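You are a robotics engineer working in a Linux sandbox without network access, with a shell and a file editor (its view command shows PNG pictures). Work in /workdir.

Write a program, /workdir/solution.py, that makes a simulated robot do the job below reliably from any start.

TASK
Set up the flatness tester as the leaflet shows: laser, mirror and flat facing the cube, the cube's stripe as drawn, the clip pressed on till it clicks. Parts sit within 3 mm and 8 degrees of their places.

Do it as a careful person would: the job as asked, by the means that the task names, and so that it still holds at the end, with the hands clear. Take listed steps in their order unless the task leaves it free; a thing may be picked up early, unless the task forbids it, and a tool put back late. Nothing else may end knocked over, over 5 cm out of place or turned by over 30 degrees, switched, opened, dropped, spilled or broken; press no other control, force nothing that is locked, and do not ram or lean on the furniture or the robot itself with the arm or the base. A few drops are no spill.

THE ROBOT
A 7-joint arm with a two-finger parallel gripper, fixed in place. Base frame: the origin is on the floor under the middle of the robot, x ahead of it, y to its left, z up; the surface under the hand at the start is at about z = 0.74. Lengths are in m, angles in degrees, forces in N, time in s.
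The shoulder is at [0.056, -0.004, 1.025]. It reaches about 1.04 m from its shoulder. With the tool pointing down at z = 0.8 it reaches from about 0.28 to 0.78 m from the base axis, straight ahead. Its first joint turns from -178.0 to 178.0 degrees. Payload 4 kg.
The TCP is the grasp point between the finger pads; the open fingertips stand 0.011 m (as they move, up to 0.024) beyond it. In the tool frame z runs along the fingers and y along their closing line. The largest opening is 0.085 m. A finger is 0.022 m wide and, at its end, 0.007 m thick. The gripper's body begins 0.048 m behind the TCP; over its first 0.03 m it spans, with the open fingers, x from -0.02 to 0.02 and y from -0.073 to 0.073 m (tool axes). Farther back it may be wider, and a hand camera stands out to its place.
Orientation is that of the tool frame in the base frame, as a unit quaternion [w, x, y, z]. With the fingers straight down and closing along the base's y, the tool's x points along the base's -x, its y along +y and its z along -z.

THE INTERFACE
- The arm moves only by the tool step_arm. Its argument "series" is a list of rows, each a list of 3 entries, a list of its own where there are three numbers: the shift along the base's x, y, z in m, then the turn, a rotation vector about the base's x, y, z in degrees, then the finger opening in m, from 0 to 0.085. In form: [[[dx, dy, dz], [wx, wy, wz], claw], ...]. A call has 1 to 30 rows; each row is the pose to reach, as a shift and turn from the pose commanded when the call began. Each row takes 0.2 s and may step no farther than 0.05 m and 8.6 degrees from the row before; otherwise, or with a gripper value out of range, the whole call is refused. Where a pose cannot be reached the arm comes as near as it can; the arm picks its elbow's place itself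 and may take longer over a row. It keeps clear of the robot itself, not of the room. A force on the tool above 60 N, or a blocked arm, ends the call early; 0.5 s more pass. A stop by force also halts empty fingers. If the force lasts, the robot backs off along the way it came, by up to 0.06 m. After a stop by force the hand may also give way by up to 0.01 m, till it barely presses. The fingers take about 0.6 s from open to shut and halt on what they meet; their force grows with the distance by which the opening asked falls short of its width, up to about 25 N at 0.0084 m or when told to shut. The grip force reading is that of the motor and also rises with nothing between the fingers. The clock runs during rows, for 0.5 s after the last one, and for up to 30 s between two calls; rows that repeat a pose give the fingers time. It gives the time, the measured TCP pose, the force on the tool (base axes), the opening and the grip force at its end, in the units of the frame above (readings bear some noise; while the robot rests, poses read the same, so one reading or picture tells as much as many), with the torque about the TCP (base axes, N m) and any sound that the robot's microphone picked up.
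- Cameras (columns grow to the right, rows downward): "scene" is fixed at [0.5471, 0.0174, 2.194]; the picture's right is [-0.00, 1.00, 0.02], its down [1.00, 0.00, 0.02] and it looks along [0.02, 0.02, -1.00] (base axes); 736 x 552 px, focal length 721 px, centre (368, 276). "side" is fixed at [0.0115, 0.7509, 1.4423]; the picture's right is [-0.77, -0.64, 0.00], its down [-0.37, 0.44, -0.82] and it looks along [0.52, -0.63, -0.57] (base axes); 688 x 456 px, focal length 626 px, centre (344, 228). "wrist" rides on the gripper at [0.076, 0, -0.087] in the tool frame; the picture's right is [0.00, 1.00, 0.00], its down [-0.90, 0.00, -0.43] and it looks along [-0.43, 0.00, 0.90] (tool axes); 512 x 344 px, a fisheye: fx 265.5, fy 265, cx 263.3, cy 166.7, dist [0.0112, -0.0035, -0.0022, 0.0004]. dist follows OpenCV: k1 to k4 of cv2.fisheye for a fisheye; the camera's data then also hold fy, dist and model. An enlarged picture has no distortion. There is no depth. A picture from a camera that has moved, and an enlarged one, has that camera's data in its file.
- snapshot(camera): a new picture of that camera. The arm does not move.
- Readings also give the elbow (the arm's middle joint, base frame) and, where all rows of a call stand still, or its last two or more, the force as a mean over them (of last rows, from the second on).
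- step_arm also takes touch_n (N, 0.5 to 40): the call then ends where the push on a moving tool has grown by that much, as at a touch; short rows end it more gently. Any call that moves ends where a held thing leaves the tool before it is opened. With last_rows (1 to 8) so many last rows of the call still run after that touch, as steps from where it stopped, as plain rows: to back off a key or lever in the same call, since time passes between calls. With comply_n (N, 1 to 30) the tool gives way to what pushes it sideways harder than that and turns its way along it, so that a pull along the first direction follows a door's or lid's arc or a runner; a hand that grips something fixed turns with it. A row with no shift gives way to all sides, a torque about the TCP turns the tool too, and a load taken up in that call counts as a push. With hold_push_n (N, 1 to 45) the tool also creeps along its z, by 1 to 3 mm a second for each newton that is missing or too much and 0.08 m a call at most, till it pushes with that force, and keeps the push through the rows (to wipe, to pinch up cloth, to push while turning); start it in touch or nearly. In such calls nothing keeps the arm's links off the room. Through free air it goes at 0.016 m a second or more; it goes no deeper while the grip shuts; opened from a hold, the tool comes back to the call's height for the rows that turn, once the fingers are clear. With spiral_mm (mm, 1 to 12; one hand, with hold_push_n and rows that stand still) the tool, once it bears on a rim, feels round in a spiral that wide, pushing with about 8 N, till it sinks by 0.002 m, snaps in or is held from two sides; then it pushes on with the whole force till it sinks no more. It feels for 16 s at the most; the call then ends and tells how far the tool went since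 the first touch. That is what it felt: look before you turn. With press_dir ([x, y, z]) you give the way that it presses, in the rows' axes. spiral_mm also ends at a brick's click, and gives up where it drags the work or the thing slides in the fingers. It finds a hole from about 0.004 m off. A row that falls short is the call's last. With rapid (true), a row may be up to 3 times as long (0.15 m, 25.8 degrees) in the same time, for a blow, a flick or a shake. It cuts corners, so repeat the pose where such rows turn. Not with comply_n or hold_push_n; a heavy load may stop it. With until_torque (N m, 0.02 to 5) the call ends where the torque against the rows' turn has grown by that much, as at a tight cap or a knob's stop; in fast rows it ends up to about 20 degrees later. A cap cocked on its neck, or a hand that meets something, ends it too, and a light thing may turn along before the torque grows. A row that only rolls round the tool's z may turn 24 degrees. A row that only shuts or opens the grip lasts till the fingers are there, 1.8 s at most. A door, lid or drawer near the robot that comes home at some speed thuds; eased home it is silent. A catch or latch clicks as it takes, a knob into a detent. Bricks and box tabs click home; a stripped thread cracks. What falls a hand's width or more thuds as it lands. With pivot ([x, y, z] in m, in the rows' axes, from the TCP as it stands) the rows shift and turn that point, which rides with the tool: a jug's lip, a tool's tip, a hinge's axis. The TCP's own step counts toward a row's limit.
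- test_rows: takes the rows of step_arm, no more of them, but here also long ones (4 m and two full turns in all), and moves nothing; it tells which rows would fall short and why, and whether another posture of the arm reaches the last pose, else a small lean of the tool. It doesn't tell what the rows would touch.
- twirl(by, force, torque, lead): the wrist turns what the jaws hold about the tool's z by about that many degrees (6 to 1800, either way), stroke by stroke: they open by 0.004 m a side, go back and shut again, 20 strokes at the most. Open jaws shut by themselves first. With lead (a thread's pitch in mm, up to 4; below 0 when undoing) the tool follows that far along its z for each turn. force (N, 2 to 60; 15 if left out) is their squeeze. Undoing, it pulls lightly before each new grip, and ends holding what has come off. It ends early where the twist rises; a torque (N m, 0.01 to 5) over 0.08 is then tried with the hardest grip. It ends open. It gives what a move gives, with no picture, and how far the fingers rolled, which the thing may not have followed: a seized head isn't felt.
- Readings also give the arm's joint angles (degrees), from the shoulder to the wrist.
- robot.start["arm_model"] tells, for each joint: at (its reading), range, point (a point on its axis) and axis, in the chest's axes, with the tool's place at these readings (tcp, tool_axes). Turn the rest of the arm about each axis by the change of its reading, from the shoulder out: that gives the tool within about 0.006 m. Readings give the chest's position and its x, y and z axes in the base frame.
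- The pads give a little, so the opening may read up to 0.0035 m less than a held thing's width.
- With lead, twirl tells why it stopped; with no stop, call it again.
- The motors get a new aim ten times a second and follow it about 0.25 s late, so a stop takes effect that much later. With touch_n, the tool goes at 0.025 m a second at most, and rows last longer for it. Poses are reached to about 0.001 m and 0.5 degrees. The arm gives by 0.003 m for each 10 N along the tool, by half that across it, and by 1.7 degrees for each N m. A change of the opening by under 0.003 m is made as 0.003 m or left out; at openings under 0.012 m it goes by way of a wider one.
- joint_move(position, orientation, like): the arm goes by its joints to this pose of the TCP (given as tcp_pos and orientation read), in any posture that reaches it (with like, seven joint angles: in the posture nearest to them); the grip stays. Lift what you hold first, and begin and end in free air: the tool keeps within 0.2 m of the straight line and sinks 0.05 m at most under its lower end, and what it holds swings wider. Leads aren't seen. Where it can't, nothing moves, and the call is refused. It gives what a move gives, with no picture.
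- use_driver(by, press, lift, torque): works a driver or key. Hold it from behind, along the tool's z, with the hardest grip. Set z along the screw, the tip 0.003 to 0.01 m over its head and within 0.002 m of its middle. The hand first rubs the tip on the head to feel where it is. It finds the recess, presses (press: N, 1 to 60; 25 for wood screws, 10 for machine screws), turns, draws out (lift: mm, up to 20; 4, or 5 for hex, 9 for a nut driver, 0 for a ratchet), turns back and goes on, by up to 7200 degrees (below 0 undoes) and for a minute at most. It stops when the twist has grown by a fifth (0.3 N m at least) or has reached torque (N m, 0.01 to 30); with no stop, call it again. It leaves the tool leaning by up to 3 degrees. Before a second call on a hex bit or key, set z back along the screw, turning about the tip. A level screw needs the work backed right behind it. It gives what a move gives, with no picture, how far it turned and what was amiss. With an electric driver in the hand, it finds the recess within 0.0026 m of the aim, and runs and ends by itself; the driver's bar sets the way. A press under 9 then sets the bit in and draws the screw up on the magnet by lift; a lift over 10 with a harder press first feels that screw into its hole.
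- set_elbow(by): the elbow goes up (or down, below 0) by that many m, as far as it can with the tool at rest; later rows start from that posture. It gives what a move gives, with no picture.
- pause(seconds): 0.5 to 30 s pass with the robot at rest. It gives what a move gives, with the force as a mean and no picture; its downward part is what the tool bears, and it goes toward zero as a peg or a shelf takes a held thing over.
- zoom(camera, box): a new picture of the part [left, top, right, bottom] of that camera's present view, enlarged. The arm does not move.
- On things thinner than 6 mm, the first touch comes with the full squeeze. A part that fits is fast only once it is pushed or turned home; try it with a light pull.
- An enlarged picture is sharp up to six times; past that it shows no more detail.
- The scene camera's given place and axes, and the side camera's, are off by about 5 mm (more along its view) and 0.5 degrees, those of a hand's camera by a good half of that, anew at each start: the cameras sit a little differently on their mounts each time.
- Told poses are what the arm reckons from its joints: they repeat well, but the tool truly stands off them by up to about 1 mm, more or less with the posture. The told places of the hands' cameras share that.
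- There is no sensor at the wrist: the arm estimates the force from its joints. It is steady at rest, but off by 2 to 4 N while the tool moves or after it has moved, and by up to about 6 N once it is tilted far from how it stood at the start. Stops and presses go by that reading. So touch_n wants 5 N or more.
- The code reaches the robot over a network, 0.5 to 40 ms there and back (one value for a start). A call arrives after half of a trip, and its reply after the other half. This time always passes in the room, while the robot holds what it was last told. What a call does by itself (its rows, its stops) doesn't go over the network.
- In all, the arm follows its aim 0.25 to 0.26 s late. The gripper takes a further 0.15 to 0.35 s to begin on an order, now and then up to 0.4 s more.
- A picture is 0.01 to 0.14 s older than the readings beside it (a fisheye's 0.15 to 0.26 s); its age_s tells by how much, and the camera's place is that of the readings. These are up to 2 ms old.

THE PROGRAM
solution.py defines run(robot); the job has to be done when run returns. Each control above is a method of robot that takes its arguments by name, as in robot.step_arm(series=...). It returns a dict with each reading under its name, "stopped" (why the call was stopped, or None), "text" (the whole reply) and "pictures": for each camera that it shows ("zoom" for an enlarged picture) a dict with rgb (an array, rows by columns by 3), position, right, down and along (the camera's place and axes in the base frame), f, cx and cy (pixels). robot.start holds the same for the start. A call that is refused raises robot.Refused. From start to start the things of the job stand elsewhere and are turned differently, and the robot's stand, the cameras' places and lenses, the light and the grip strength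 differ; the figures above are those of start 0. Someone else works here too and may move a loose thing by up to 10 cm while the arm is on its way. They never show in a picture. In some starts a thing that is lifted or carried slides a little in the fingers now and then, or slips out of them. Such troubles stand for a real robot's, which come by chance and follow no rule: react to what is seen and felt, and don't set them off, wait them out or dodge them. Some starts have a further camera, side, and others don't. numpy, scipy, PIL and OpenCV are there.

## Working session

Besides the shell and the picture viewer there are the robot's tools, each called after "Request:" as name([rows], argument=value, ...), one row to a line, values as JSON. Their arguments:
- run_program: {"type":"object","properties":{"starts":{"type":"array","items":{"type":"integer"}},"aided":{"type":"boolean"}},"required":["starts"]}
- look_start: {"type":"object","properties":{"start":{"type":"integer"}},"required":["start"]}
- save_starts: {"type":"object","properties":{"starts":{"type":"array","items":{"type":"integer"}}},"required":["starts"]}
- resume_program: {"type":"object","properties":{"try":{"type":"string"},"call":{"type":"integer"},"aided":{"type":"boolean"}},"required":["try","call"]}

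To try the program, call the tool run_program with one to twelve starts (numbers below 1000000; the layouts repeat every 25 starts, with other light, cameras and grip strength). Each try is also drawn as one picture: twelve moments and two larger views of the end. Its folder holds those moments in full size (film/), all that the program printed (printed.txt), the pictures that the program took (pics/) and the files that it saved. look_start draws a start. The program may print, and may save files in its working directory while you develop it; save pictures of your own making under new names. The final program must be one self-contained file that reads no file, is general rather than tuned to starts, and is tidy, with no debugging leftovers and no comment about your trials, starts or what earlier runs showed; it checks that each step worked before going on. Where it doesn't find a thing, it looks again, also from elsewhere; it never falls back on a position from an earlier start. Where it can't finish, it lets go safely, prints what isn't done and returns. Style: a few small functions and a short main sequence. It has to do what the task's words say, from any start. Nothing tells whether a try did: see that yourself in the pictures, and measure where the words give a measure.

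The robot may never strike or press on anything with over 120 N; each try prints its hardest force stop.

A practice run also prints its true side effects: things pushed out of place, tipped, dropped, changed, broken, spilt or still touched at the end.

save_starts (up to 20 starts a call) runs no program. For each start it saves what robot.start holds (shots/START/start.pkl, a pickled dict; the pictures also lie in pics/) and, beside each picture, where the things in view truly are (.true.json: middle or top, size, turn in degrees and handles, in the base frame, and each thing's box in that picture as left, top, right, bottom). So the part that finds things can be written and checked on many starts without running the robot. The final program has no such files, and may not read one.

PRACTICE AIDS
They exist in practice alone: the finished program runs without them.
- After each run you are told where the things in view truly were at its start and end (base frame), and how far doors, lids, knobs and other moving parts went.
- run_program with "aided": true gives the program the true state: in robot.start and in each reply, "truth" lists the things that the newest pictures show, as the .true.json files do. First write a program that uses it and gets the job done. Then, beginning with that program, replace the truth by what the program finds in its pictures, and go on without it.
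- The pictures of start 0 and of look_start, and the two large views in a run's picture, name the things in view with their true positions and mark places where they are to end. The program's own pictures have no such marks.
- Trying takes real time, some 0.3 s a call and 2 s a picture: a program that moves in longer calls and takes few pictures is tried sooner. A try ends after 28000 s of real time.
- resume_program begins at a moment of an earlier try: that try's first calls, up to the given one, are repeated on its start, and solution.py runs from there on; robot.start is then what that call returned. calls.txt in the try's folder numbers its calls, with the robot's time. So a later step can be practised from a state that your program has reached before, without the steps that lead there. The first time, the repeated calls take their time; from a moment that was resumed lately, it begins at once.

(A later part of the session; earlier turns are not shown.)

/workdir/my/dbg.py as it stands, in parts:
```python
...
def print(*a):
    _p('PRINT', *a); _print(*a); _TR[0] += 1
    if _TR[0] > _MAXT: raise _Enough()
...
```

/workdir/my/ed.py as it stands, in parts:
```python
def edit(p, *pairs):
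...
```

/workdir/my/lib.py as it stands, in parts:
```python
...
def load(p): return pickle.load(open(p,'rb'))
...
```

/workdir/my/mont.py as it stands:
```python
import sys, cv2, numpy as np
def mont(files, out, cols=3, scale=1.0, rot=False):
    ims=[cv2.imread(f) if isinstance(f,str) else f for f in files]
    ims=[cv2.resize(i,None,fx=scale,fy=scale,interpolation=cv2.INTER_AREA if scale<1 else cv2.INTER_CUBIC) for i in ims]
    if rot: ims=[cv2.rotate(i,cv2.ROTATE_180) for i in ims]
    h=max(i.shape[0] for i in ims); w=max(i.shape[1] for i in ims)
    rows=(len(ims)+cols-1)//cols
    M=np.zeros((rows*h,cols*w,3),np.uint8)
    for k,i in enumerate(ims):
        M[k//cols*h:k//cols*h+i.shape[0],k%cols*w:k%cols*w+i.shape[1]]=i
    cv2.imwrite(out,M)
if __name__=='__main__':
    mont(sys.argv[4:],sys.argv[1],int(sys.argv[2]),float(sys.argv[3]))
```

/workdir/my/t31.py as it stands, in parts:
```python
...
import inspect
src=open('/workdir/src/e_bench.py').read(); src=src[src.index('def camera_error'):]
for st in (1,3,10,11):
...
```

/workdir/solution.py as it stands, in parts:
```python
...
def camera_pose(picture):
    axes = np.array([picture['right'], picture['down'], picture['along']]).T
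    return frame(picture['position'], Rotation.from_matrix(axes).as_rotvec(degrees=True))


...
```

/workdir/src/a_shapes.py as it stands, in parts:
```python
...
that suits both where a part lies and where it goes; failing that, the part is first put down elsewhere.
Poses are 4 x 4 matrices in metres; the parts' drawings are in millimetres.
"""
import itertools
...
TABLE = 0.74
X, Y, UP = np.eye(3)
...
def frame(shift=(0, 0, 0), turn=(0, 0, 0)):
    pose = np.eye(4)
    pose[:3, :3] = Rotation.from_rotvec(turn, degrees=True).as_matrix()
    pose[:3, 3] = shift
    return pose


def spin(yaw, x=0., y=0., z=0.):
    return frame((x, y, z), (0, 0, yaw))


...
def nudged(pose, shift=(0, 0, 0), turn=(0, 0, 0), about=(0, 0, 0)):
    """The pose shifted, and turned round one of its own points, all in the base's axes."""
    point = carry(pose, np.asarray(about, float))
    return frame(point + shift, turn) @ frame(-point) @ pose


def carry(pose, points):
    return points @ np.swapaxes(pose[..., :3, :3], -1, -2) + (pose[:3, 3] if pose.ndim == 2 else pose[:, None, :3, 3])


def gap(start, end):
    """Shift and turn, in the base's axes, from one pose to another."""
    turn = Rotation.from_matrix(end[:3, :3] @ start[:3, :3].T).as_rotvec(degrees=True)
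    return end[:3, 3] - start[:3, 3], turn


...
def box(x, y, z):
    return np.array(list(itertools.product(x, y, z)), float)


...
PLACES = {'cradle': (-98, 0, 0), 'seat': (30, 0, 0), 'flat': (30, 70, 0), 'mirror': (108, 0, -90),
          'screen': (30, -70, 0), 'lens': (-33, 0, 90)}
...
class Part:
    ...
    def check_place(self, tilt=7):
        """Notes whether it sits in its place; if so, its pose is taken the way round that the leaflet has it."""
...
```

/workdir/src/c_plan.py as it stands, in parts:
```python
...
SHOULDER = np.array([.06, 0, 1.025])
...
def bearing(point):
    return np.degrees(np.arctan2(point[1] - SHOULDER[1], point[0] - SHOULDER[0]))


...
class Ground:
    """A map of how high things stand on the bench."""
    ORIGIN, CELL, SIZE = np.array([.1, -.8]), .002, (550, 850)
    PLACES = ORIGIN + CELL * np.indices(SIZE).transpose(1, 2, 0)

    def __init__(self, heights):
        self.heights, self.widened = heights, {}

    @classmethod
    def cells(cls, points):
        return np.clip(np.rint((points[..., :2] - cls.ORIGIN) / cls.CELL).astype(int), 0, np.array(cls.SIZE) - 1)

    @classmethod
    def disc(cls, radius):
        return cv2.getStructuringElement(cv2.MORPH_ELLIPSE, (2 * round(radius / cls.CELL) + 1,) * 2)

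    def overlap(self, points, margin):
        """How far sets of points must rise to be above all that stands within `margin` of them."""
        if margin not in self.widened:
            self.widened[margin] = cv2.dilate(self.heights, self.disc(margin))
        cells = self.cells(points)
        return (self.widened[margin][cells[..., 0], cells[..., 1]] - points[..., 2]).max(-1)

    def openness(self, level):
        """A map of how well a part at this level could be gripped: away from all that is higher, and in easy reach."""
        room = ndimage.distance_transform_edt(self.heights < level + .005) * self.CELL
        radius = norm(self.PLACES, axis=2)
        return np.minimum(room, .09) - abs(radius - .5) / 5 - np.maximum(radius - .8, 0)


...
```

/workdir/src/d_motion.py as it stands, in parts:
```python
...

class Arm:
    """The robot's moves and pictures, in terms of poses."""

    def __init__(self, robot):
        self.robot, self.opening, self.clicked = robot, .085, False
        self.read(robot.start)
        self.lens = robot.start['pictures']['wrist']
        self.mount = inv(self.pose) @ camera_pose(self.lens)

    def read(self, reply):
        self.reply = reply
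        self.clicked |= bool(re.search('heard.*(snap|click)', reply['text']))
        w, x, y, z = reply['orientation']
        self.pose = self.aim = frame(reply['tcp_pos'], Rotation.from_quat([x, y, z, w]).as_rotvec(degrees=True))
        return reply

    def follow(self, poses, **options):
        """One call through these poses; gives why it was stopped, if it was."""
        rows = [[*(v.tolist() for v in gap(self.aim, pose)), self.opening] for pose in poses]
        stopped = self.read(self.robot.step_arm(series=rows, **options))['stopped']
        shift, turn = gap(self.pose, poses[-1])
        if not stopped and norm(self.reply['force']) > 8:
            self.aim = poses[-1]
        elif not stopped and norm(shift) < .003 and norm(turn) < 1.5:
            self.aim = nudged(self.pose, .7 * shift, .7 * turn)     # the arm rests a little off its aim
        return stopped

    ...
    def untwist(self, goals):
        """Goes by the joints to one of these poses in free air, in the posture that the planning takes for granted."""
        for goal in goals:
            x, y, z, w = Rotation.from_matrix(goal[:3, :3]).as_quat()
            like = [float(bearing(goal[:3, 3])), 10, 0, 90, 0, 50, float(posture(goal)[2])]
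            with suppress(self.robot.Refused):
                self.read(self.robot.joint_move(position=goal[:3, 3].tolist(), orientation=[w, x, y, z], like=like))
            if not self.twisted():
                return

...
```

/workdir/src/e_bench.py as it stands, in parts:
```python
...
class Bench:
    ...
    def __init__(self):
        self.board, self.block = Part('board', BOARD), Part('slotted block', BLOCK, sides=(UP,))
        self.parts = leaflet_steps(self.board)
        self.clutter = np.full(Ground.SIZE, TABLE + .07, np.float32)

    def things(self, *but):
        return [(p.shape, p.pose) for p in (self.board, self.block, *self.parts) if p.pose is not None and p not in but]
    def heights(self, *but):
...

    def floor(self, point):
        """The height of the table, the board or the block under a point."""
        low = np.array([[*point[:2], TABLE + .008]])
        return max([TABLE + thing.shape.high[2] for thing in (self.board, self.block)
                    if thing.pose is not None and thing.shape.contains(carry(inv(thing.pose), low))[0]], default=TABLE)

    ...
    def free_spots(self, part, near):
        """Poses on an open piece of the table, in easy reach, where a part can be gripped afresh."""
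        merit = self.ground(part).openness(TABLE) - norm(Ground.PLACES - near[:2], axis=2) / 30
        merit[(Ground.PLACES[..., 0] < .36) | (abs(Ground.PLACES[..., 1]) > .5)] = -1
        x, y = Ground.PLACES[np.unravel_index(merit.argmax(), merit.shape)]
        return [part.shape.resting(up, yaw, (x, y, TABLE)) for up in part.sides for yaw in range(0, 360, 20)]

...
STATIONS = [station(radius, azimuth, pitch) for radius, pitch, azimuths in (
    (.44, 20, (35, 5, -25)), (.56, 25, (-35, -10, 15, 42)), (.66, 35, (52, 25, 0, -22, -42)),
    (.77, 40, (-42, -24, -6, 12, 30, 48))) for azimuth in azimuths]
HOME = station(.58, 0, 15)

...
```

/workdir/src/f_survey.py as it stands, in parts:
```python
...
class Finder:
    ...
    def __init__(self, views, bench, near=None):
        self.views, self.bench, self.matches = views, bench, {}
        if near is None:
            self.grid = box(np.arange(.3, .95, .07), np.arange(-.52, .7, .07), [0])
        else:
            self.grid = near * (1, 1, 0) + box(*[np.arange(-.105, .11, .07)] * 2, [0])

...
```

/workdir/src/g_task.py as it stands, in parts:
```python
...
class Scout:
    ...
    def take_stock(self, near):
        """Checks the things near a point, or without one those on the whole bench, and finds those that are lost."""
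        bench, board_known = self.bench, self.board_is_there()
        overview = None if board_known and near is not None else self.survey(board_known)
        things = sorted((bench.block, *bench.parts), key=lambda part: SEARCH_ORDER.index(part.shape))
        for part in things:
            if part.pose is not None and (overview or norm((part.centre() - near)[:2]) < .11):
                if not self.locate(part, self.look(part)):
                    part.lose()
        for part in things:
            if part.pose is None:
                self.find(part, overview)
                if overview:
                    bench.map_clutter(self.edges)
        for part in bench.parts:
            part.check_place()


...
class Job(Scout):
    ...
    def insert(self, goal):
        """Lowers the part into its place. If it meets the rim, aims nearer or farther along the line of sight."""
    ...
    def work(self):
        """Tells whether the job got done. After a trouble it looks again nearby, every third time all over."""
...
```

View /workdir/runs/026_start22/film.png

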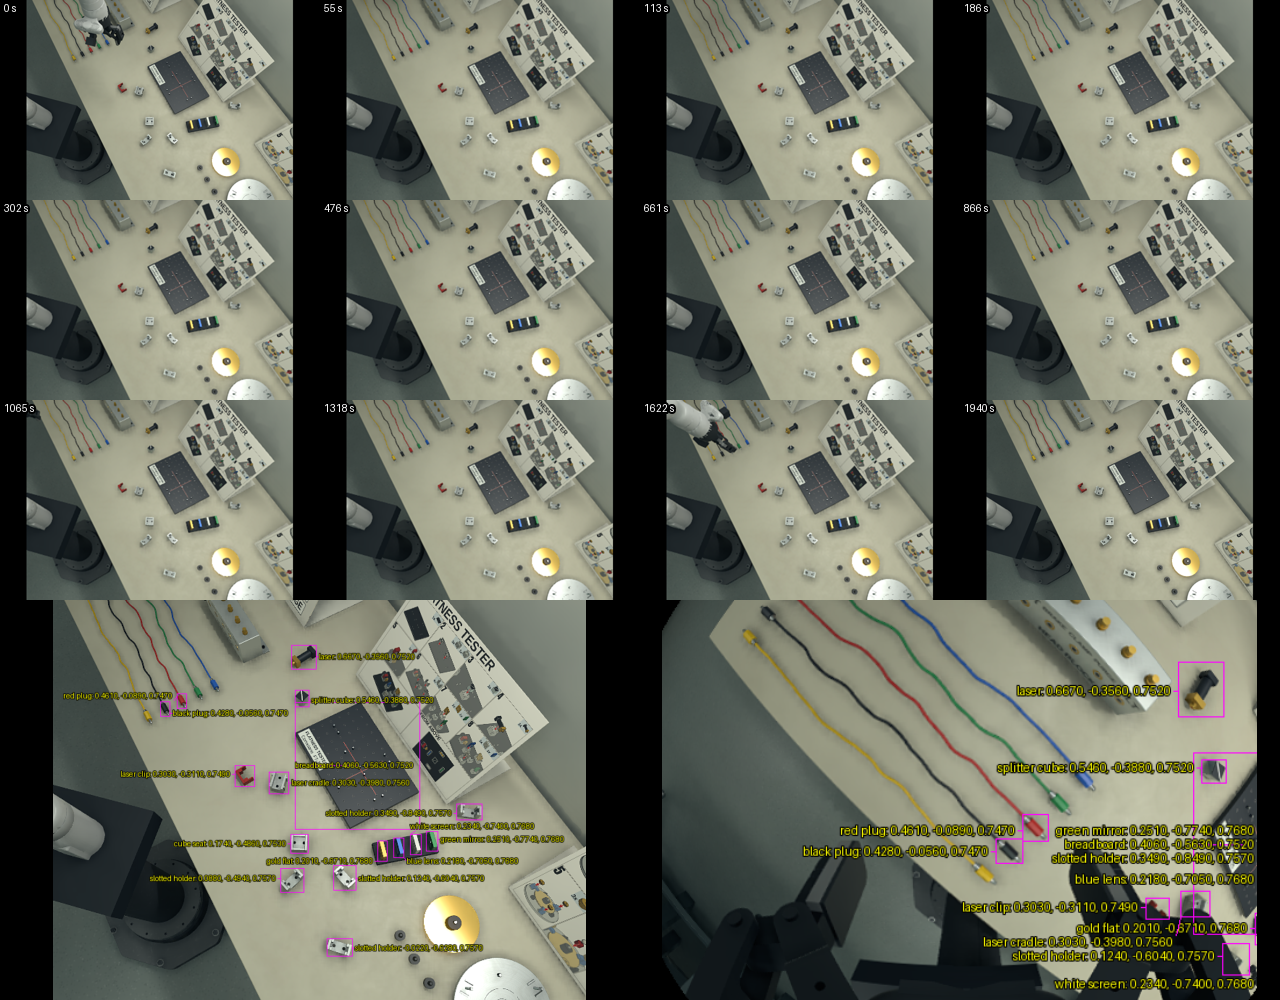

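Request:
save_starts(starts=[12,13,14,15,16,17,18,19,20,21,22,23,24,47,72,97,122,147])

```text
shots/12: start.pkl, pics/000_scene.true.json, pics/000_wrist.true.json, pics/000_side.true.json
shots/13: start.pkl, pics/000_scene.true.json, pics/000_wrist.true.json, pics/000_side.true.json
shots/14: start.pkl, pics/000_scene.true.json, pics/000_wrist.true.json, pics/000_side.true.json
shots/15: start.pkl, pics/000_scene.true.json, pics/000_wrist.true.json, pics/000_side.true.json
shots/16: start.pkl, pics/000_scene.true.json, pics/000_wrist.true.json, pics/000_side.true.json
shots/17: start.pkl, pics/000_scene.true.json, pics/000_wrist.true.json, pics/000_side.true.json
shots/18: start.pkl, pics/000_scene.true.json, pics/000_wrist.true.json, pics/000_side.true.json
shots/19: start.pkl, pics/000_scene.true.json, pics/000_wrist.true.json, pics/000_side.true.json
shots/20: start.pkl, pics/000_scene.true.json, pics/000_wrist.true.json, pics/000_side.true.json
shots/21: start.pkl, pics/000_scene.true.json, pics/000_wrist.true.json, pics/000_side.true.json
shots/22: start.pkl, pics/000_scene.true.json, pics/000_wrist.true.json, pics/000_side.true.json
shots/23: start.pkl, pics/000_scene.true.json, pics/000_wrist.true.json, pics/000_side.true.json
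shots/24: start.pkl, pics/000_scene.true.json, pics/000_wrist.true.json, pics/000_side.true.json
shots/47: start.pkl, pics/000_scene.true.json, pics/000_wrist.true.json, pics/000_side.true.json
shots/72: start.pkl, pics/000_scene.true.json, pics/000_wrist.true.json, pics/000_side.true.json
shots/97: start.pkl, pics/000_scene.true.json, pics/000_wrist.true.json, pics/000_side.true.json
shots/122: start.pkl, pics/000_scene.true.json, pics/000_wrist.true.json, pics/000_side.true.json
shots/147: start.pkl, pics/000_scene.true.json, pics/000_wrist.true.json, pics/000_side.true.json
```

```bash
cd /workdir; ls shots | sort -n | tr '\n' ' '; echo; python3 - <<'E'
import pickle,glob,json,numpy as np,os
np.set_printoptions(precision=2,suppress=True,linewidth=220)
for s in sorted(int(d) for d in os.listdir('shots')):
    st=pickle.load(open(f'shots/{s}/start.pkl','rb'))
    row=f'{s:3d} tcp {np.round(st["tcp_pos"],2)} '
    for cam in ('scene','side'):
        p=st['pictures'].get(cam)
        if p is None: row+=' (no side)'; continue
        pos,al=np.array(p['position']),np.array(p['along']); hit=pos+al*(.75-pos[2])/al[2]
        row+=f' {cam} at {pos} hits {hit[:2]} f{p["f"]:.0f} {p["rgb"].shape[1]}'
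    T=json.load(open(f'shots/{s}/pics/000_scene.true.json'))
    T=T if isinstance(T,list) else T.get('things',T)
    b=[t for t in T if t['name']=='breadboard']
    row+=' board %s'%(np.round(b[0]['middle'][:2],2) if b else None)
    row+=' chest %s %s'%(np.round(st['chest position'],2),np.round(st['chest axes'][0],2))
    print(row)
E
```

```text
0 1 2 3 4 5 6 7 8 9 10 11 12 13 14 15 16 17 18 19 20 21 22 23 24 47 72 97 122 147 Traceback (most recent call last):
  File "<stdin>", line 14, in <module>
KeyError: 'middle'
```

```bash
cd /workdir; head -c 500 shots/22/pics/000_scene.true.json; echo; python3 - <<'E'
import pickle,glob,json,numpy as np,os
np.set_printoptions(precision=2,suppress=True,linewidth=220)
for s in sorted(int(d) for d in os.listdir('shots')):
    st=pickle.load(open(f'shots/{s}/start.pkl','rb'))
    row=f'{s:3d} tcp {np.round(st["tcp_pos"],2)} '
    for cam in ('scene','side'):
        p=st['pictures'].get(cam)
        if p is None: row+=' (no side)'; continue
        pos,al=np.array(p['position']),np.array(p['along']); hit=pos+al*(.75-pos[2])/al[2]
        row+=f' {cam} {pos}->{hit[:2]} f{p["f"]:.0f} {p["rgb"].shape[1]}'
    T=json.load(open(f'shots/{s}/pics/000_scene.true.json'))
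    T=T if isinstance(T,list) else T.get('things',T)
    b=[t for t in T if t['name']=='breadboard']
    k=[k for k in b[0] if 'mid' in k or 'top' in k or 'cent' in k][0] if b else None
    row+=' board %s'%(np.round(b[0][k][:2],2) if b else None)
    print(row)
print(st['chest position'],st['chest axes'],st.keys())
E
```

```text
{"time_s": 0.0, "things": [{"name": "breadboard", "centre": [0.406, -0.563, 0.752], "size": [0.28, 0.19, 0.024], "yaw": -137.0, "tilt": 0, "foot_top_z": [0.74, 0.764], "box": [334, 141, 506, 316]}, {"name": "slotted holder", "centre": [-0.022, -0.628, 0.757], "size": [0.048, 0.022, 0.034], "yaw": -92.0, "tilt": 0, "foot_top_z": [0.74, 0.774], "box": [378, 467, 413, 491]}, {"name": "gold flat", "centre": [0.201, -0.671, 0.768], "size": [0.036, 0.008, 0.046], "yaw": -154.0, "tilt": 0, "foot_top_z"
  0 tcp [0.46 0.04 1.09]  scene [0.55 0.02 2.19]->[0.57 0.05] f721 736 side [0.01 0.75 1.44]->[ 0.64 -0.01] f626 688 board [0.47 0.09]
  1 tcp [ 0.48 -0.24  1.  ]  scene [0.36 0.07 1.8 ]->[0.64 0.02] f758 736 side [0.2  0.71 1.84]->[ 0.62 -0.06] f626 688 board [ 0.68 -0.03]
  2 tcp [0.46 0.04 1.07]  scene [0.45 0.21 1.79]->[0.6  0.01] f609 736 side [ 0.44 -0.48  1.64]->[0.57 0.04] f626 688 board [0.74 0.03]
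  3 tcp [ 0.46 -0.05  1.05]  scene [0.62 0.17 1.81]->[0.57 0.17] f675 736 side [-0.02  0.9   1.71]->[ 0.59 -0.01] f626 688 board [0.68 0.1 ]
  4 tcp [0.48 0.25 1.  ]  scene [0.39 0.05 1.83]->[0.51 0.08] f531 736 side [ 0.11 -0.45  1.56]->[0.62 0.06] f626 688 board [0.51 0.03]
  5 tcp [ 0.5  -0.21  1.05]  scene [0.29 0.28 1.81]->[0.53 0.26] f585 736 side [0.15 1.08 1.76]->[0.6  0.14] f626 688 board [0.59 0.22]
  6 tcp [ 0.32 -0.34  0.99]  scene [ 0.45 -0.32  1.74]->[ 0.67 -0.06] f544 736 side [0.2  0.56 1.93]->[ 0.65 -0.09] f626 688 board [ 0.72 -0.03]
  7 tcp [ 0.49 -0.24  1.01]  scene [0.36 0.22 1.74]->[0.68 0.17] f676 736 side [0.2  0.74 1.36]->[0.63 0.08] f485 688 board [0.63 0.15]
  8 tcp [0.32 0.28 1.05]  scene [ 0.39 -0.12  1.74]->[0.5  0.12] f659 736 side [ 0.35 -0.62  1.33]->[0.55 0.23] f621 688 board [0.64 0.08]
  9 tcp [0.46 0.04 1.07]  scene [0.61 0.02 1.83]->[0.58 0.09] f462 736 side [ 0.13 -0.56  1.42]->[0.69 0.11] f626 688 board [0.62 0.09]
 10 tcp [ 0.52 -0.01  1.  ]  scene [0.33 0.1  1.77]->[0.46 0.15] f514 736 side [0.08 0.65 1.49]->[0.61 0.03] f626 688 board [0.62 0.1 ]
 11 tcp [0.44 0.14 1.05]  scene [0.76 0.25 1.86]->[0.62 0.07] f602 736 side [0.24 0.87 1.51]->[0.59 0.06] f500 688 board [0.7  0.14]
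 12 tcp [0.52 0.15 1.  ]  scene [0.68 0.21 1.71]->[0.5  0.01] f640 736 side [-0.03 -0.8   1.68]->[0.56 0.1 ] f626 688 board [ 0.63 -0.02]
 13 tcp [ 0.34 -0.31  1.08]  scene [ 0.32 -0.03  1.82]->[ 0.55 -0.02] f593 736 side [-0.07  1.23  1.83]->[ 0.6  -0.19] f626 688 board [ 0.46 -0.  ]
 14 tcp [ 0.39 -0.28  1.09]  scene [0.25 0.06 1.76]->[0.54 0.06] f630 736 side [-0.16  0.76  1.64]->[ 0.64 -0.06] f626 688 board [0.63 0.08]
 15 tcp [0.41 0.18 1.06]  scene [ 0.37 -0.1   1.81]->[0.61 0.14] f709 736 side [0.02 0.79 1.39]->[ 0.72 -0.06] f626 688 board [0.67 0.12]
 16 tcp [0.5  0.02 1.07]  scene [ 0.07 -0.22  2.13]->[ 0.54 -0.1 ] f758 736 side [0.07 0.65 1.42]->[ 0.55 -0.18] f626 688 board [ 0.47 -0.09]
 17 tcp [ 0.46 -0.03  1.02]  scene [ 0.33 -0.35  1.78]->[ 0.59 -0.24] f530 736 side [ 0.07 -1.02  1.73]->[ 0.68 -0.13] f626 688 board [ 0.61 -0.17]
 18 tcp [0.36 0.32 1.  ]  scene [0.2  0.05 1.73]->[0.57 0.06] f675 736 side [ 0.31 -0.84  1.73]->[0.59 0.09] f626 688 board [0.66 0.04]
 19 tcp [0.42 0.18 1.06]  scene [0.67 0.01 1.84]->[ 0.55 -0.09] f640 736 side [ 0.09 -0.54  1.57]->[0.67 0.07] f567 688 board [0.6  0.03]
 20 tcp [0.46 0.29 1.04]  scene [ 0.28 -0.24  1.7 ]->[ 0.58 -0.01] f620 736 side [ 0.11 -0.82  1.68]->[0.57 0.08] f626 688 board [0.63 0.04]
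 21 tcp [0.43 0.25 1.09]  scene [ 0.3  -0.12  1.82]->[ 0.56 -0.01] f630 736 side [-0.06 -0.5   1.42]->[0.73 0.11] f626 688 board [0.59 0.12]
 22 tcp [ 0.37 -0.27  1.04]  scene [-0.05 -0.59  1.76]->[ 0.3 -0.5] f623 736 side [-1.11 -0.4   1.83]->[ 0.41 -0.57] f626 688 board [ 0.41 -0.56]
 23 tcp [ 0.54 -0.06  0.98]  scene [0.33 0.33 1.76]->[0.67 0.17] f585 736 side [0.02 0.98 1.73]->[0.63 0.14] f626 688 board [0.62 0.22]
 24 tcp [ 0.5  -0.01  1.07]  scene [ 0.79 -0.16  1.78]->[ 0.52 -0.08] f750 736 side [ 0.15 -0.7   1.49]->[ 0.52 -0.  ] f598 688 board [ 0.61 -0.04]
 47 tcp [ 0.46 -0.17  1.02]  scene [ 0.06 -0.27  1.79]->[ 0.29 -0.42] f547 736 side [-0.5  -0.47  1.39]->[ 0.39 -0.51] f562 688 board [ 0.41 -0.56]
 72 tcp [ 0.21 -0.38  1.03]  scene [-0.05 -0.53  1.77]->[ 0.28 -0.55] f553 736 side [0.56 0.32 1.88]->[ 0.21 -0.55] f626 688 board [ 0.41 -0.56]
 97 tcp [ 0.25 -0.4   1.04]  scene [-0.05 -0.59  1.76]->[ 0.3  -0.49] f624 736 side [-1.17 -0.49  1.73]->[ 0.44 -0.57] f626 688 board [ 0.41 -0.56]
122 tcp [ 0.25 -0.35  1.05]  scene [-0.07 -0.5   1.76]->[ 0.26 -0.56] f548 736 side [-0.48 -0.7   1.36]->[ 0.36 -0.46] f543 688 board [ 0.41 -0.56]
147 tcp [ 0.3  -0.35  1.04]  scene [-0.03 -0.5   1.78]->[ 0.25 -0.56] f535 736 side [-0.49 -0.59  1.39]->[ 0.37 -0.49] f545 688 board [ 0.41 -0.56]
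[-0.0002, 0.0, 1.0249] [[1.0, 0.0, 0.0], [0.0, 1.0, 0.0], [0.0, 0.0, 1.0]] dict_keys(['stopped', 'text', 'clock', 'tcp_pos', 'orientation', 'force', 'wrist_torque', 'grip_width', 'finger_force', 'joint angles', 'elbow', 'chest position', 'chest axes', 'pictures', 'arm_model'])
```

```bash
cd /workdir; python3 - <<'E'
import pickle,glob,json,numpy as np,os
np.set_printoptions(precision=3,suppress=True,linewidth=220)
JOB=('breadboard','slotted holder','gold flat','blue lens','white screen','green mirror','cube seat','splitter cube','laser cradle','laser','laser clip','slotted block')
for s in sorted(int(d) for d in os.listdir('shots')):
    st=pickle.load(open(f'shots/{s}/start.pkl','rb'))
    if s in (0,22): print(st['arm_model'] if s==22 else '')
    p=st['pictures']['scene']; pos,al=np.array(p['position']),np.array(p['along']); hit=pos+al*(.74-pos[2])/al[2]
    th=np.arctan2(hit[1],hit[0]-.06)
    T=[]
    for cam in ('scene','side','wrist'):
        f=f'shots/{s}/pics/000_{cam}.true.json'
        if os.path.exists(f): T+=json.load(open(f))['things']
    P=np.array(sorted({tuple(t['centre'][:2]) for t in T if t['name'] in JOB})); B=[t['centre'][:2] for t in T if t['name']=='breadboard'][0]
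    R=np.array([[np.cos(th),np.sin(th)],[-np.sin(th),np.cos(th)]]); W=(P-(.06,0))@R.T+(.06,0); b=(np.array(B)-(.06,0))@R.T+(.06,0)
    az=np.degrees(np.arctan2(W[:,1],W[:,0])); r=np.hypot(*W.T)
    print(f'{s:3d} n{len(P)} heading {np.degrees(th):5.0f} az {az.min():4.0f}..{az.max():3.0f} r {r.min():.2f}..{r.max():.2f} x>{W[:,0].min():.2f} y {W[:,1].min():.2f}..{W[:,1].max():.2f} board {b}', np.round(st['chest position'],3))
E
```

```text
  0 n15 heading     5 az  -26.. 31 r 0.42..0.81 x>0.38 y -0.25..0.42 board [0.473 0.05 ] [-0.    -0.     1.025]
  1 n15 heading     1 az  -32.. 30 r 0.39..0.90 x>0.36 y -0.42..0.27 board [ 0.675 -0.046] [0.    0.    1.025]
  2 n14 heading     1 az  -21.. 30 r 0.50..0.83 x>0.48 y -0.29..0.33 board [0.735 0.024] [ 0.    -0.     1.025]
  3 n15 heading    19 az  -40.. 20 r 0.45..0.87 x>0.42 y -0.41..0.26 board [ 0.681 -0.105] [-0.     0.     1.025]
  4 n14 heading     9 az  -26.. 19 r 0.45..0.88 x>0.41 y -0.33..0.23 board [ 0.508 -0.045] [-0.    -0.     1.025]
  5 n14 heading    28 az  -34.. 28 r 0.51..0.91 x>0.47 y -0.45..0.31 board [ 0.631 -0.056] [-0.    -0.     1.025]
  6 n14 heading    -6 az  -22.. 30 r 0.50..0.91 x>0.47 y -0.27..0.30 board [0.718 0.039] [0.    0.    1.025]
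  7 n14 heading    15 az  -23.. 30 r 0.37..0.83 x>0.35 y -0.28..0.32 board [0.647 0.001] [-0.    -0.     1.025]
  8 n14 heading    15 az  -31.. 22 r 0.47..0.84 x>0.43 y -0.30..0.26 board [ 0.639 -0.073] [-0.     0.     1.025]
  9 n15 heading     9 az  -24.. 33 r 0.35..0.86 x>0.33 y -0.34..0.28 board [ 0.626 -0.   ] [-0.    -0.     1.025]
 10 n15 heading    20 az  -38.. 16 r 0.38..0.83 x>0.30 y -0.35..0.17 board [ 0.618 -0.096] [-0.    -0.     1.025]
 11 n14 heading     7 az  -35.. 37 r 0.44..0.89 x>0.36 y -0.31..0.46 board [0.711 0.068] [0.    0.    1.025]
 12 n14 heading     1 az  -30.. 29 r 0.38..0.72 x>0.37 y -0.32..0.31 board [ 0.629 -0.029] [-0.     0.     1.025]
 13 n14 heading    -3 az  -24.. 32 r 0.44..0.88 x>0.38 y -0.30..0.28 board [0.458 0.016] [ 0.    -0.     1.025]
 14 n14 heading     7 az  -26.. 25 r 0.36..0.84 x>0.33 y -0.29..0.26 board [0.631 0.009] [-0.     0.     1.025]
 15 n14 heading    15 az  -26.. 19 r 0.46..0.89 x>0.45 y -0.35..0.30 board [ 0.679 -0.043] [-0.    -0.     1.025]
 16 n14 heading   -11 az  -29.. 33 r 0.48..0.91 x>0.47 y -0.26..0.40 board [ 0.483 -0.006] [-0.    -0.     1.025]
 17 n14 heading   -24 az  -28.. 31 r 0.38..0.92 x>0.35 y -0.28..0.40 board [0.633 0.067] [-0.    -0.     1.025]
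 18 n14 heading     6 az  -29.. 23 r 0.47..0.82 x>0.46 y -0.32..0.29 board [ 0.655 -0.03 ] [-0.     0.     1.025]
 19 n14 heading   -11 az  -19.. 41 r 0.36..0.83 x>0.30 y -0.27..0.44 board [0.583 0.128] [0.    0.    1.025]
 20 n14 heading    -1 az  -31.. 29 r 0.42..0.76 x>0.42 y -0.26..0.33 board [0.631 0.052] [0.    0.    1.025]
 21 n14 heading    -1 az  -21.. 40 r 0.38..0.79 x>0.38 y -0.26..0.44 board [0.593 0.123] [ 0.    -0.     1.025]
{'at': [-34.72, 15.03, 8.57, 90.55, -2.29, 74.55, -136.3], 'range': [[-175.0, 175.0], [-126.0, 126.0], [-175.0, 175.0], [2.0, 145.0], [-175.0, 175.0], [-117.0, 117.0], [-175.0, 175.0]], 'point': [[0.06, 0.0, -0.1284], [0.0569, -0.0044, 0.0], [0.0982, -0.0407, 0.2032], [0.1474, -0.0672, 0.4061], [0.2972, -0.2011, 0.3505], [0.3712, -0.2714, 0.3223], [0.3714, -0.2714, 0.1549]], 'axis': [[0.0, 0.0, 1.0], [0.5696, 0.8219, 0.0], [-0.2132, 0.1477, -0.9658], [0.6815, 0.7308, -0.0387], [-0.698, 0.665, 0.2658], [0.6898, 0.724, -0.0002], [-0.0003, 0.0006, 1.0]], 'slides': [False, False, False, False, False, False, False], 'tcp': [0.3714, -0.2715, 0.0128], 'tool_axes': [[-1.0, -0.0016, -0.0003], [-0.0016, 1.0, -0.0006], [0.0003, -0.0006, -1.0]]}
 22 n14 heading   -64 az  -31.. 31 r 0.45..0.96 x>0.45 y -0.35..0.39 board [0.718 0.064] [-0.    -0.     1.025]
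 23 n14 heading    15 az  -16.. 35 r 0.40..0.85 x>0.39 y -0.24..0.42 board [0.655 0.067] [-0.     0.     1.025]
 24 n15 heading   -10 az  -31.. 43 r 0.35..0.82 x>0.26 y -0.28..0.35 board [0.611 0.055] [-0.    -0.     1.025]
 47 n14 heading   -61 az  -34.. 28 r 0.45..0.96 x>0.45 y -0.38..0.35 board [0.72  0.026] [ 0.    -0.     1.025]
 72 n15 heading   -68 az  -27.. 35 r 0.45..0.96 x>0.44 y -0.31..0.43 board [0.711 0.115] [ 0.    -0.     1.025]
 97 n15 heading   -64 az  -31.. 31 r 0.45..0.96 x>0.45 y -0.35..0.39 board [0.718 0.064] [-0.     0.     1.025]
122 n14 heading   -70 az  -25.. 36 r 0.45..0.96 x>0.44 y -0.29..0.45 board [0.708 0.13 ] [0.    0.    1.025]
147 n14 heading   -71 az  -24.. 38 r 0.45..0.96 x>0.43 y -0.28..0.46 board [0.705 0.143] [-0.     0.     1.025]
```

```bash
cd /workdir; python3 - <<'E'
import json,glob,sys
sys.path.insert(0,'/workdir/my')
from mont import mont
fs=sorted(glob.glob('/workdir/runs/026_start24/pics/*_zoom.json'))
for f in fs[38:100]:
    d=json.load(open(f)); print(f.split('/')[-1][:3],[round(v,3) for v in d['position']],round(d['f']),end=' | ')
E
```

```text
154 [0.467, 0.071, 0.871] 1127 | 160 [0.711, -0.05, 0.902] 838 | 166 [0.681, -0.061, 0.931] 1333 | 168 [0.755, 0.268, 0.885] 1330 | 175 [0.692, -0.053, 0.932] 935 | 181 [0.681, -0.061, 0.951] 1547 | 184 [0.838, 0.21, 0.894] 718 | 188 [0.717, -0.081, 1.021] 343 | 190 [0.83, 0.223, 0.923] 914 | 192 [0.74, 0.269, 1.015] 350 | 194 [0.739, 0.175, 1.015] 350 | 197 [0.77, 0.155, 1.015] 350 | 199 [0.848, 0.249, 0.925] 714 | 201 [0.818, 0.253, 0.916] 717 | 205 [0.758, 0.269, 0.798] 634 | 213 [0.475, 0.019, 0.849] 602 | 220 [0.516, -0.011, 0.937] 889 | 229 [0.379, 0.191, 0.797] 1194 | 236 [0.592, 0.026, 0.97] 1183 | 241 [0.585, 0.059, 0.977] 1281 | 246 [0.585, 0.058, 0.975] 1260 | 251 [0.585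, 0.058, 0.978] 1278 | 256 [0.585, 0.059, 0.975] 1261 | 265 [0.586, 0.056, 0.994] 907 | 271 [0.591, 0.069, 1.02] 429 | 273 [0.578, 0.112, 0.951] 948 | 275 [0.576, 0.115, 0.934] 1245 | 277 [0.458, 0.244, 0.88] 1183 | 283 [0.609, -0.03, 0.938] 926 | 290 [0.599, -0.011, 0.952] 1373 | 300 [0.597, -0.012, 0.952] 1373 | 302 [0.658, -0.431, 0.889] 939 | 308 [0.759, -0.035, 0.911] 810 | 315 [0.748, -0.044, 0.936] 1160 | 317 [0.713, -0.207, 0.87] 987 | 324 [0.662, -0.245, 0.903] 819 | 329 [0.663, -0.246, 0.904] 826 | 335 [0.661, -0.247, 0.902] 811 | 341 [0.648, -0.212, 0.935] 1158 | 343 [0.398, -0.326, 0.89] 935 | 349 [0.625, -0.073, 0.906] 767 | 355 [0.613, -0.077, 0.935] 1158 | 357 [0.48, -0.373, 0.884] 959 | 364 [0.623, -0.091, 0.899] 734 | 370 [0.614, -0.074, 0.936] 1165 | 372 [0.624, -0.275, 0.91] 1260 | 378 [0.76, -0.036, 0.957] 871 | 384 [0.749, -0.044, 0.951] 1408 | 386 [0.735, -0.301, 0.909] 1255 | 393 [0.657, -0.222, 0.957] 874 | 399 [0.648, -0.211, 0.951] 1408 | 401 [0.698, -0.292, 0.91] 1261 | 407 [0.625, -0.071, 0.957] 868 | 413 [0.614, -0.077, 0.949] 1397 | 415 [0.661, -0.283, 0.91] 1257 | 422 [0.623, -0.085, 0.958] 868 | 428 [0.615, -0.074, 0.952] 1404 | 430 [0.599, -0.015, 0.951] 910 | 432 [0.614, -0.056, 0.921] 895 | 440 [0.598, -0.015, 0.951] 914 | 442 [0.613, -0.057, 0.922] 896 | 450 [0.6, -0.015, 0.951] 916 | 
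```

```bash
cd /workdir; python3 my/mont.py my/m1.png 4 0.6 $(for n in 205 213 220 229 236 241 256 265 273 277 283 290; do echo runs/026_start24/pics/${n}_zoom.png; done)
```

```text
(no output)
```

View /workdir/my/m1.png

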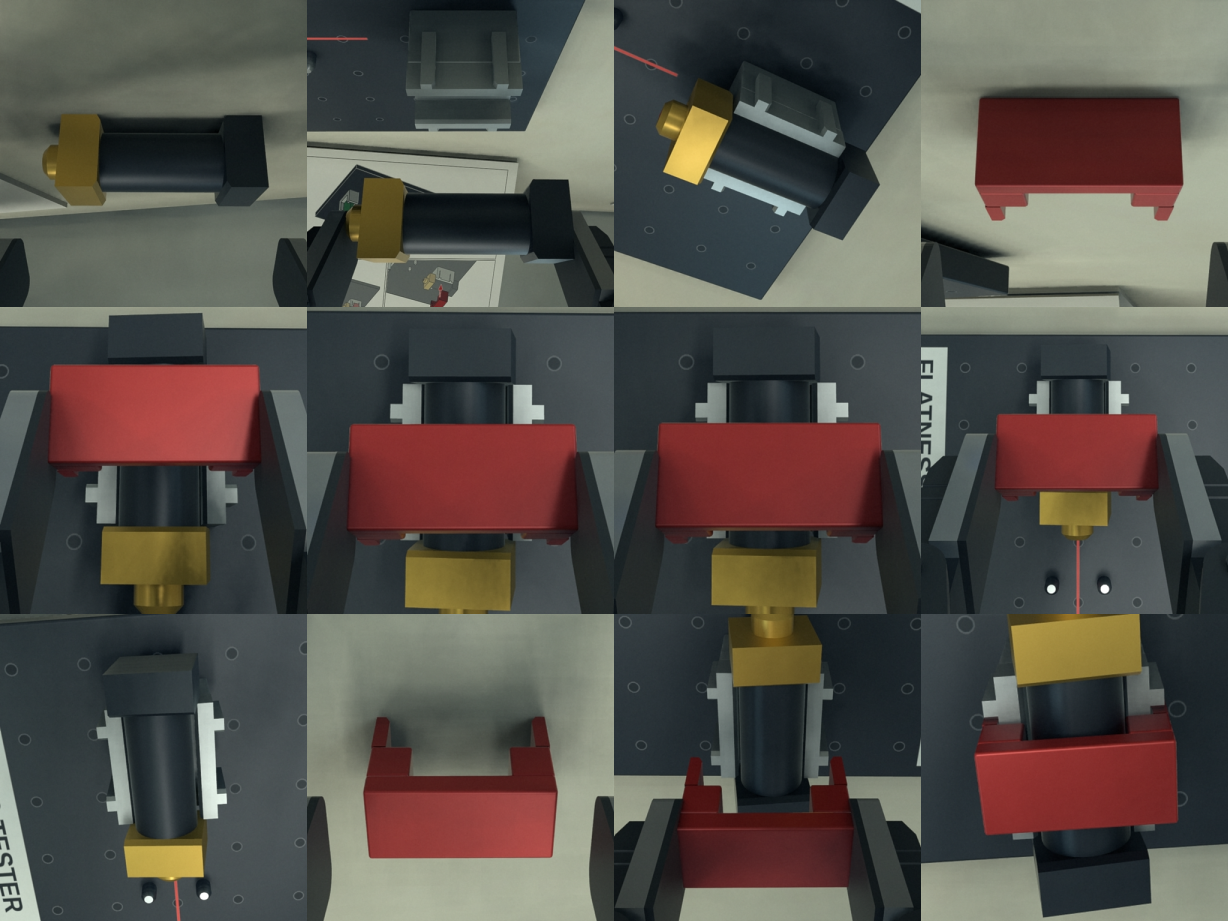

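```bash
cd /workdir; cp solution.py my/sol_026.py; rm -rf src_v3; cp -r src src_v3; cat > /tmp/t4.py <<'E'
exec(open('/workdir/my/ed.py').read())
edit('src/a_shapes.py',
("""Poses are 4 x 4 matrices in metres; the parts' drawings are in millimetres.
""", """Poses are 4 x 4 matrices in metres, in the work frame: the base frame, turned about the arm's first joint
to face the work. The parts' drawings are in millimetres.
"""),
("all in the base's axes.", "all in the work frame's axes."),
("Shift and turn, in the base's axes, from one pose to another.", "Shift and turn from one pose to another, in the axes that they are given in."),
)
edit('src/c_plan.py',
("np.array([.1, -.8]), .002, (550, 850)", "np.array([.1, -.8]), .002, (550, 800)"),
)
edit('src/d_motion.py',
("""class Arm:
""", """def work_frame(scene):
    \"\"\"The work frame in the base frame. The work lies where the fixed camera is aimed.\"\"\"
    eye, along = np.array(scene['position']), np.array(scene['along'])
    return nudged(np.eye(4), turn=UP * bearing(eye + along * (TABLE - eye[2]) / along[2]), about=SHOULDER)


class Arm:
"""),
("""        self.read(robot.start)
        self.lens = robot.start['pictures']['wrist']
        self.mount = inv(self.pose) @ camera_pose(self.lens)
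""", """        self.to_base, self.lens = work_frame(robot.start['pictures']['scene']), robot.start['pictures']['wrist']
        self.read(robot.start)
        self.mount = inv(self.to_base @ self.pose) @ camera_pose(self.lens)
"""),
("""        self.pose = self.aim = frame(reply['tcp_pos'], Rotation.from_quat([x, y, z, w]).as_rotvec(degrees=True))
""", """        turn = Rotation.from_quat([x, y, z, w]).as_rotvec(degrees=True)
        self.pose = self.aim = inv(self.to_base) @ frame(reply['tcp_pos'], turn)
"""),
("""        rows = [[*(v.tolist() for v in gap(self.aim, pose)), self.opening] for pose in poses]
""", """        rows = [[*((self.to_base[:3, :3] @ v).tolist() for v in gap(self.aim, pose)), self.opening] for pose in poses]
"""),
("""        for goal in goals:
            x, y, z, w""", """        for goal in self.to_base @ np.array(goals):
            x, y, z, w"""),
)
edit('src/e_bench.py',
("""        self.clutter = np.full(Ground.SIZE, TABLE + .07, np.float32)
""", """        self.clutter = np.full(Ground.SIZE, TABLE + .07, np.float32)
        self.table_top = np.zeros(Ground.SIZE, np.uint8)
"""),
("""    def floor(self, point):
""", """    def map_table(self):
        \"\"\"Notes where there surely is table: under the things, and between them.\"\"\"
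        covered = np.argwhere(self.heights() > TABLE + .001)
        cv2.fillConvexPoly(self.table_top, cv2.convexHull(covered[:, ::-1].astype(np.int32)), 1)

    def floor(self, point):
"""),
("""        merit[(Ground.PLACES[..., 0] < .36) | (abs(Ground.PLACES[..., 1]) > .5)] = -1
""", """        merit[(self.table_top == 0) | (norm(Ground.PLACES, axis=2) < .39)] = -1
"""),
("""    (.44, 20, (35, 5, -25)), (.56, 25, (-35, -10, 15, 42)), (.66, 35, (52, 25, 0, -22, -42)),
    (.77, 40, (-42, -24, -6, 12, 30, 48))) for azimuth in azimuths]
""", """    (.44, 20, (30, 0, -30)), (.56, 25, (-39, -13, 13, 39)), (.66, 35, (46, 23, 0, -23, -46)),
    (.77, 40, (-45, -27, -9, 9, 27, 45))) for azimuth in azimuths]
"""),
)
edit('src/f_survey.py',
("""            self.grid = box(np.arange(.3, .95, .07), np.arange(-.52, .7, .07), [0])
""", """            grid = box(np.arange(.25, 1, .07), np.arange(-.595, .6, .07), [0])
            self.grid = grid[(norm(grid, axis=1) > .28) & (norm(grid, axis=1) < 1.03)]
"""),
)
edit('src/g_task.py',
("""        for part in bench.parts:
            part.check_place()
""", """        if not bench.table_top.any():
            bench.map_table()
        for part in bench.parts:
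            part.check_place()
"""),
)
E
python3 /tmp/t4.py && my/build.sh my/dbg.py; cat > my/t40.py <<'E'
exec(open('/workdir/my/lib.py').read())
import os
JOB=('breadboard','slotted holder','gold flat','blue lens','white screen','green mirror','cube seat','splitter cube','laser cradle','laser','laser clip','slotted block')
for s in range(25):
    st=pickle.load(open(f'/workdir/shots/{s}/start.pkl','rb')); W=inv(work_frame(st['pictures']['scene']))
    T=sum((json.load(open(f))['things'] for f in glob.glob(f'/workdir/shots/{s}/pics/*.true.json')),[])
    def H(sel):
        h=np.full(Ground.SIZE,TABLE,np.float32)
        for t in T:
            if sel(t) and 'size' in t:
                a,b=np.array(t['size'][:2])/2
                c=carry(W@spin(t['yaw'],*t['centre']),box((-a,a),(-b,b),[0]))
                cv2.fillConvexPoly(h,cv2.convexHull(Ground.cells(c)[:,::-1].astype(np.int32)),TABLE+.03)
        return h
    top=np.zeros(Ground.SIZE,np.uint8); cov=np.argwhere(H(lambda t:t['name'] in JOB)>TABLE+.001); cv2.fillConvexPoly(top,cv2.convexHull(cov[:,::-1].astype(np.int32)),1)
    out=[]
    for gone in (('laser cradle',),('laser cradle','cube seat','splitter cube','laser','laser clip')):
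        h=H(lambda t:t['name'] not in gone); m=Ground(h).openness(TABLE); room=ndimage.distance_transform_edt(h<TABLE+.005)*.002
        for grow in (0,.03):
            tp=cv2.dilate(top,Ground.disc(grow)) if grow else top
            mm=np.where((tp==0)|(norm(Ground.PLACES,axis=2)<.39),-1,m); k=np.unravel_index(mm.argmax(),mm.shape)
            p=carry(inv(W),np.r_[Ground.PLACES[k],0])
            out.append('room %3.0f r %.2f at %s'%(room[k]*1000,norm(Ground.PLACES[k]),p[:2]))
    print(s,' | '.join(out))
E
python3 my/t40.py
```

```text
1682 solution.py
0 room  75 r 0.49 at [ 0.48 -0.12] | room  79 r 0.52 at [ 0.47 -0.23] | room  90 r 0.56 at [0.46 0.31] | room  91 r 0.55 at [0.43 0.33]
1 room  90 r 0.50 at [ 0.48 -0.13] | room  90 r 0.50 at [ 0.48 -0.13] | room  90 r 0.50 at [ 0.48 -0.13] | room  90 r 0.50 at [ 0.48 -0.13]
2 room  82 r 0.56 at [0.49 0.27] | room  90 r 0.54 at [0.46 0.27] | room 162 r 0.50 at [0.48 0.15] | room 162 r 0.50 at [0.48 0.15]
3 room 102 r 0.50 at [0.45 0.2 ] | room 127 r 0.50 at [0.43 0.23] | room 102 r 0.50 at [0.45 0.2 ] | room 138 r 0.50 at [0.43 0.23]
4 room  88 r 0.57 at [0.52 0.21] | room  90 r 0.57 at [0.49 0.3 ] | room 106 r 0.50 at [0.43 0.24] | room 106 r 0.50 at [0.43 0.24]
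5 room  91 r 0.54 at [0.39 0.35] | room  90 r 0.51 at [0.36 0.34] | room  90 r 0.52 at [0.4  0.31] | room 100 r 0.50 at [0.39 0.29]
6 room 105 r 0.50 at [ 0.5  -0.04] | room 105 r 0.50 at [ 0.5  -0.04] | room 124 r 0.50 at [ 0.5  -0.04] | room 137 r 0.50 at [0.49 0.1 ]
7 room 108 r 0.50 at [0.41 0.28] | room 108 r 0.50 at [0.41 0.28] | room 104 r 0.50 at [0.43 0.24] | room 104 r 0.50 at [0.43 0.24]
8 room  90 r 0.44 at [ 0.44 -0.05] | room  90 r 0.44 at [ 0.44 -0.05] | room 124 r 0.50 at [0.43 0.24] | room 124 r 0.50 at [0.43 0.24]
9 room  90 r 0.50 at [0.43 0.24] | room  90 r 0.50 at [0.43 0.24] | room 110 r 0.50 at [0.43 0.24] | room 227 r 0.50 at [0.35 0.35]
10 room  91 r 0.41 at [0.33 0.24] | room  90 r 0.45 at [0.33 0.28] | room 116 r 0.50 at [0.41 0.28] | room 116 r 0.50 at [0.41 0.28]
11 room  91 r 0.50 at [0.49 0.07] | room  91 r 0.50 at [0.49 0.07] | room 141 r 0.50 at [0.46 0.19] | room 141 r 0.50 at [0.46 0.19]
12 room  92 r 0.50 at [0.46 0.18] | room  92 r 0.50 at [0.46 0.18] | room  92 r 0.50 at [0.46 0.18] | room  92 r 0.50 at [0.46 0.18]
13 room 105 r 0.50 at [0.44 0.25] | room 112 r 0.50 at [0.43 0.25] | room 105 r 0.50 at [0.44 0.25] | room 112 r 0.50 at [0.43 0.25]
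14 room  98 r 0.50 at [0.43 0.24] | room 124 r 0.50 at [0.42 0.27] | room  98 r 0.50 at [0.43 0.24] | room 124 r 0.50 at [0.42 0.27]
15 room  68 r 0.50 at [ 0.5  -0.02] | room  68 r 0.50 at [ 0.5  -0.02] | room 116 r 0.50 at [0.45 0.21] | room 146 r 0.50 at [0.43 0.24]
16 room 128 r 0.50 at [0.48 0.15] | room 128 r 0.50 at [0.48 0.15] | room 138 r 0.50 at [0.48 0.15] | room 138 r 0.50 at [0.48 0.15]
17 room  92 r 0.50 at [0.5  0.06] | room 108 r 0.50 at [0.5 0.1] | room  92 r 0.50 at [0.5  0.06] | room 123 r 0.50 at [0.5 0.1]
18 room  91 r 0.50 at [0.47 0.17] | room  98 r 0.50 at [0.46 0.18] | room  91 r 0.50 at [0.47 0.17] | room  98 r 0.50 at [0.46 0.18]
19 room  92 r 0.50 at [0.44 0.24] | room  92 r 0.50 at [0.44 0.24] | room  92 r 0.50 at [0.44 0.24] | room  92 r 0.50 at [0.44 0.24]
20 room  90 r 0.59 at [0.53 0.26] | room  90 r 0.55 at [0.49 0.25] | room  91 r 0.46 at [ 0.46 -0.07] | room  91 r 0.46 at [ 0.46 -0.07]
21 room  91 r 0.57 at [0.46 0.34] | room  90 r 0.50 at [0.41 0.3 ] | room  90 r 0.46 at [0.4  0.22] | room  92 r 0.50 at [0.41 0.29]
22 room  91 r 0.52 at [ 0.41 -0.3 ] | room  93 r 0.50 at [ 0.41 -0.27] | room 110 r 0.50 at [ 0.37 -0.32] | room 110 r 0.50 at [ 0.37 -0.32]
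23 room  90 r 0.52 at [ 0.52 -0.04] | room  90 r 0.52 at [ 0.52 -0.04] | room 104 r 0.50 at [0.41 0.28] | room 104 r 0.50 at [0.41 0.28]
24 room  91 r 0.49 at [0.43 0.23] | room 100 r 0.50 at [0.44 0.25] | room 131 r 0.50 at [0.46 0.2 ] | room 169 r 0.50 at [0.45 0.23]
```

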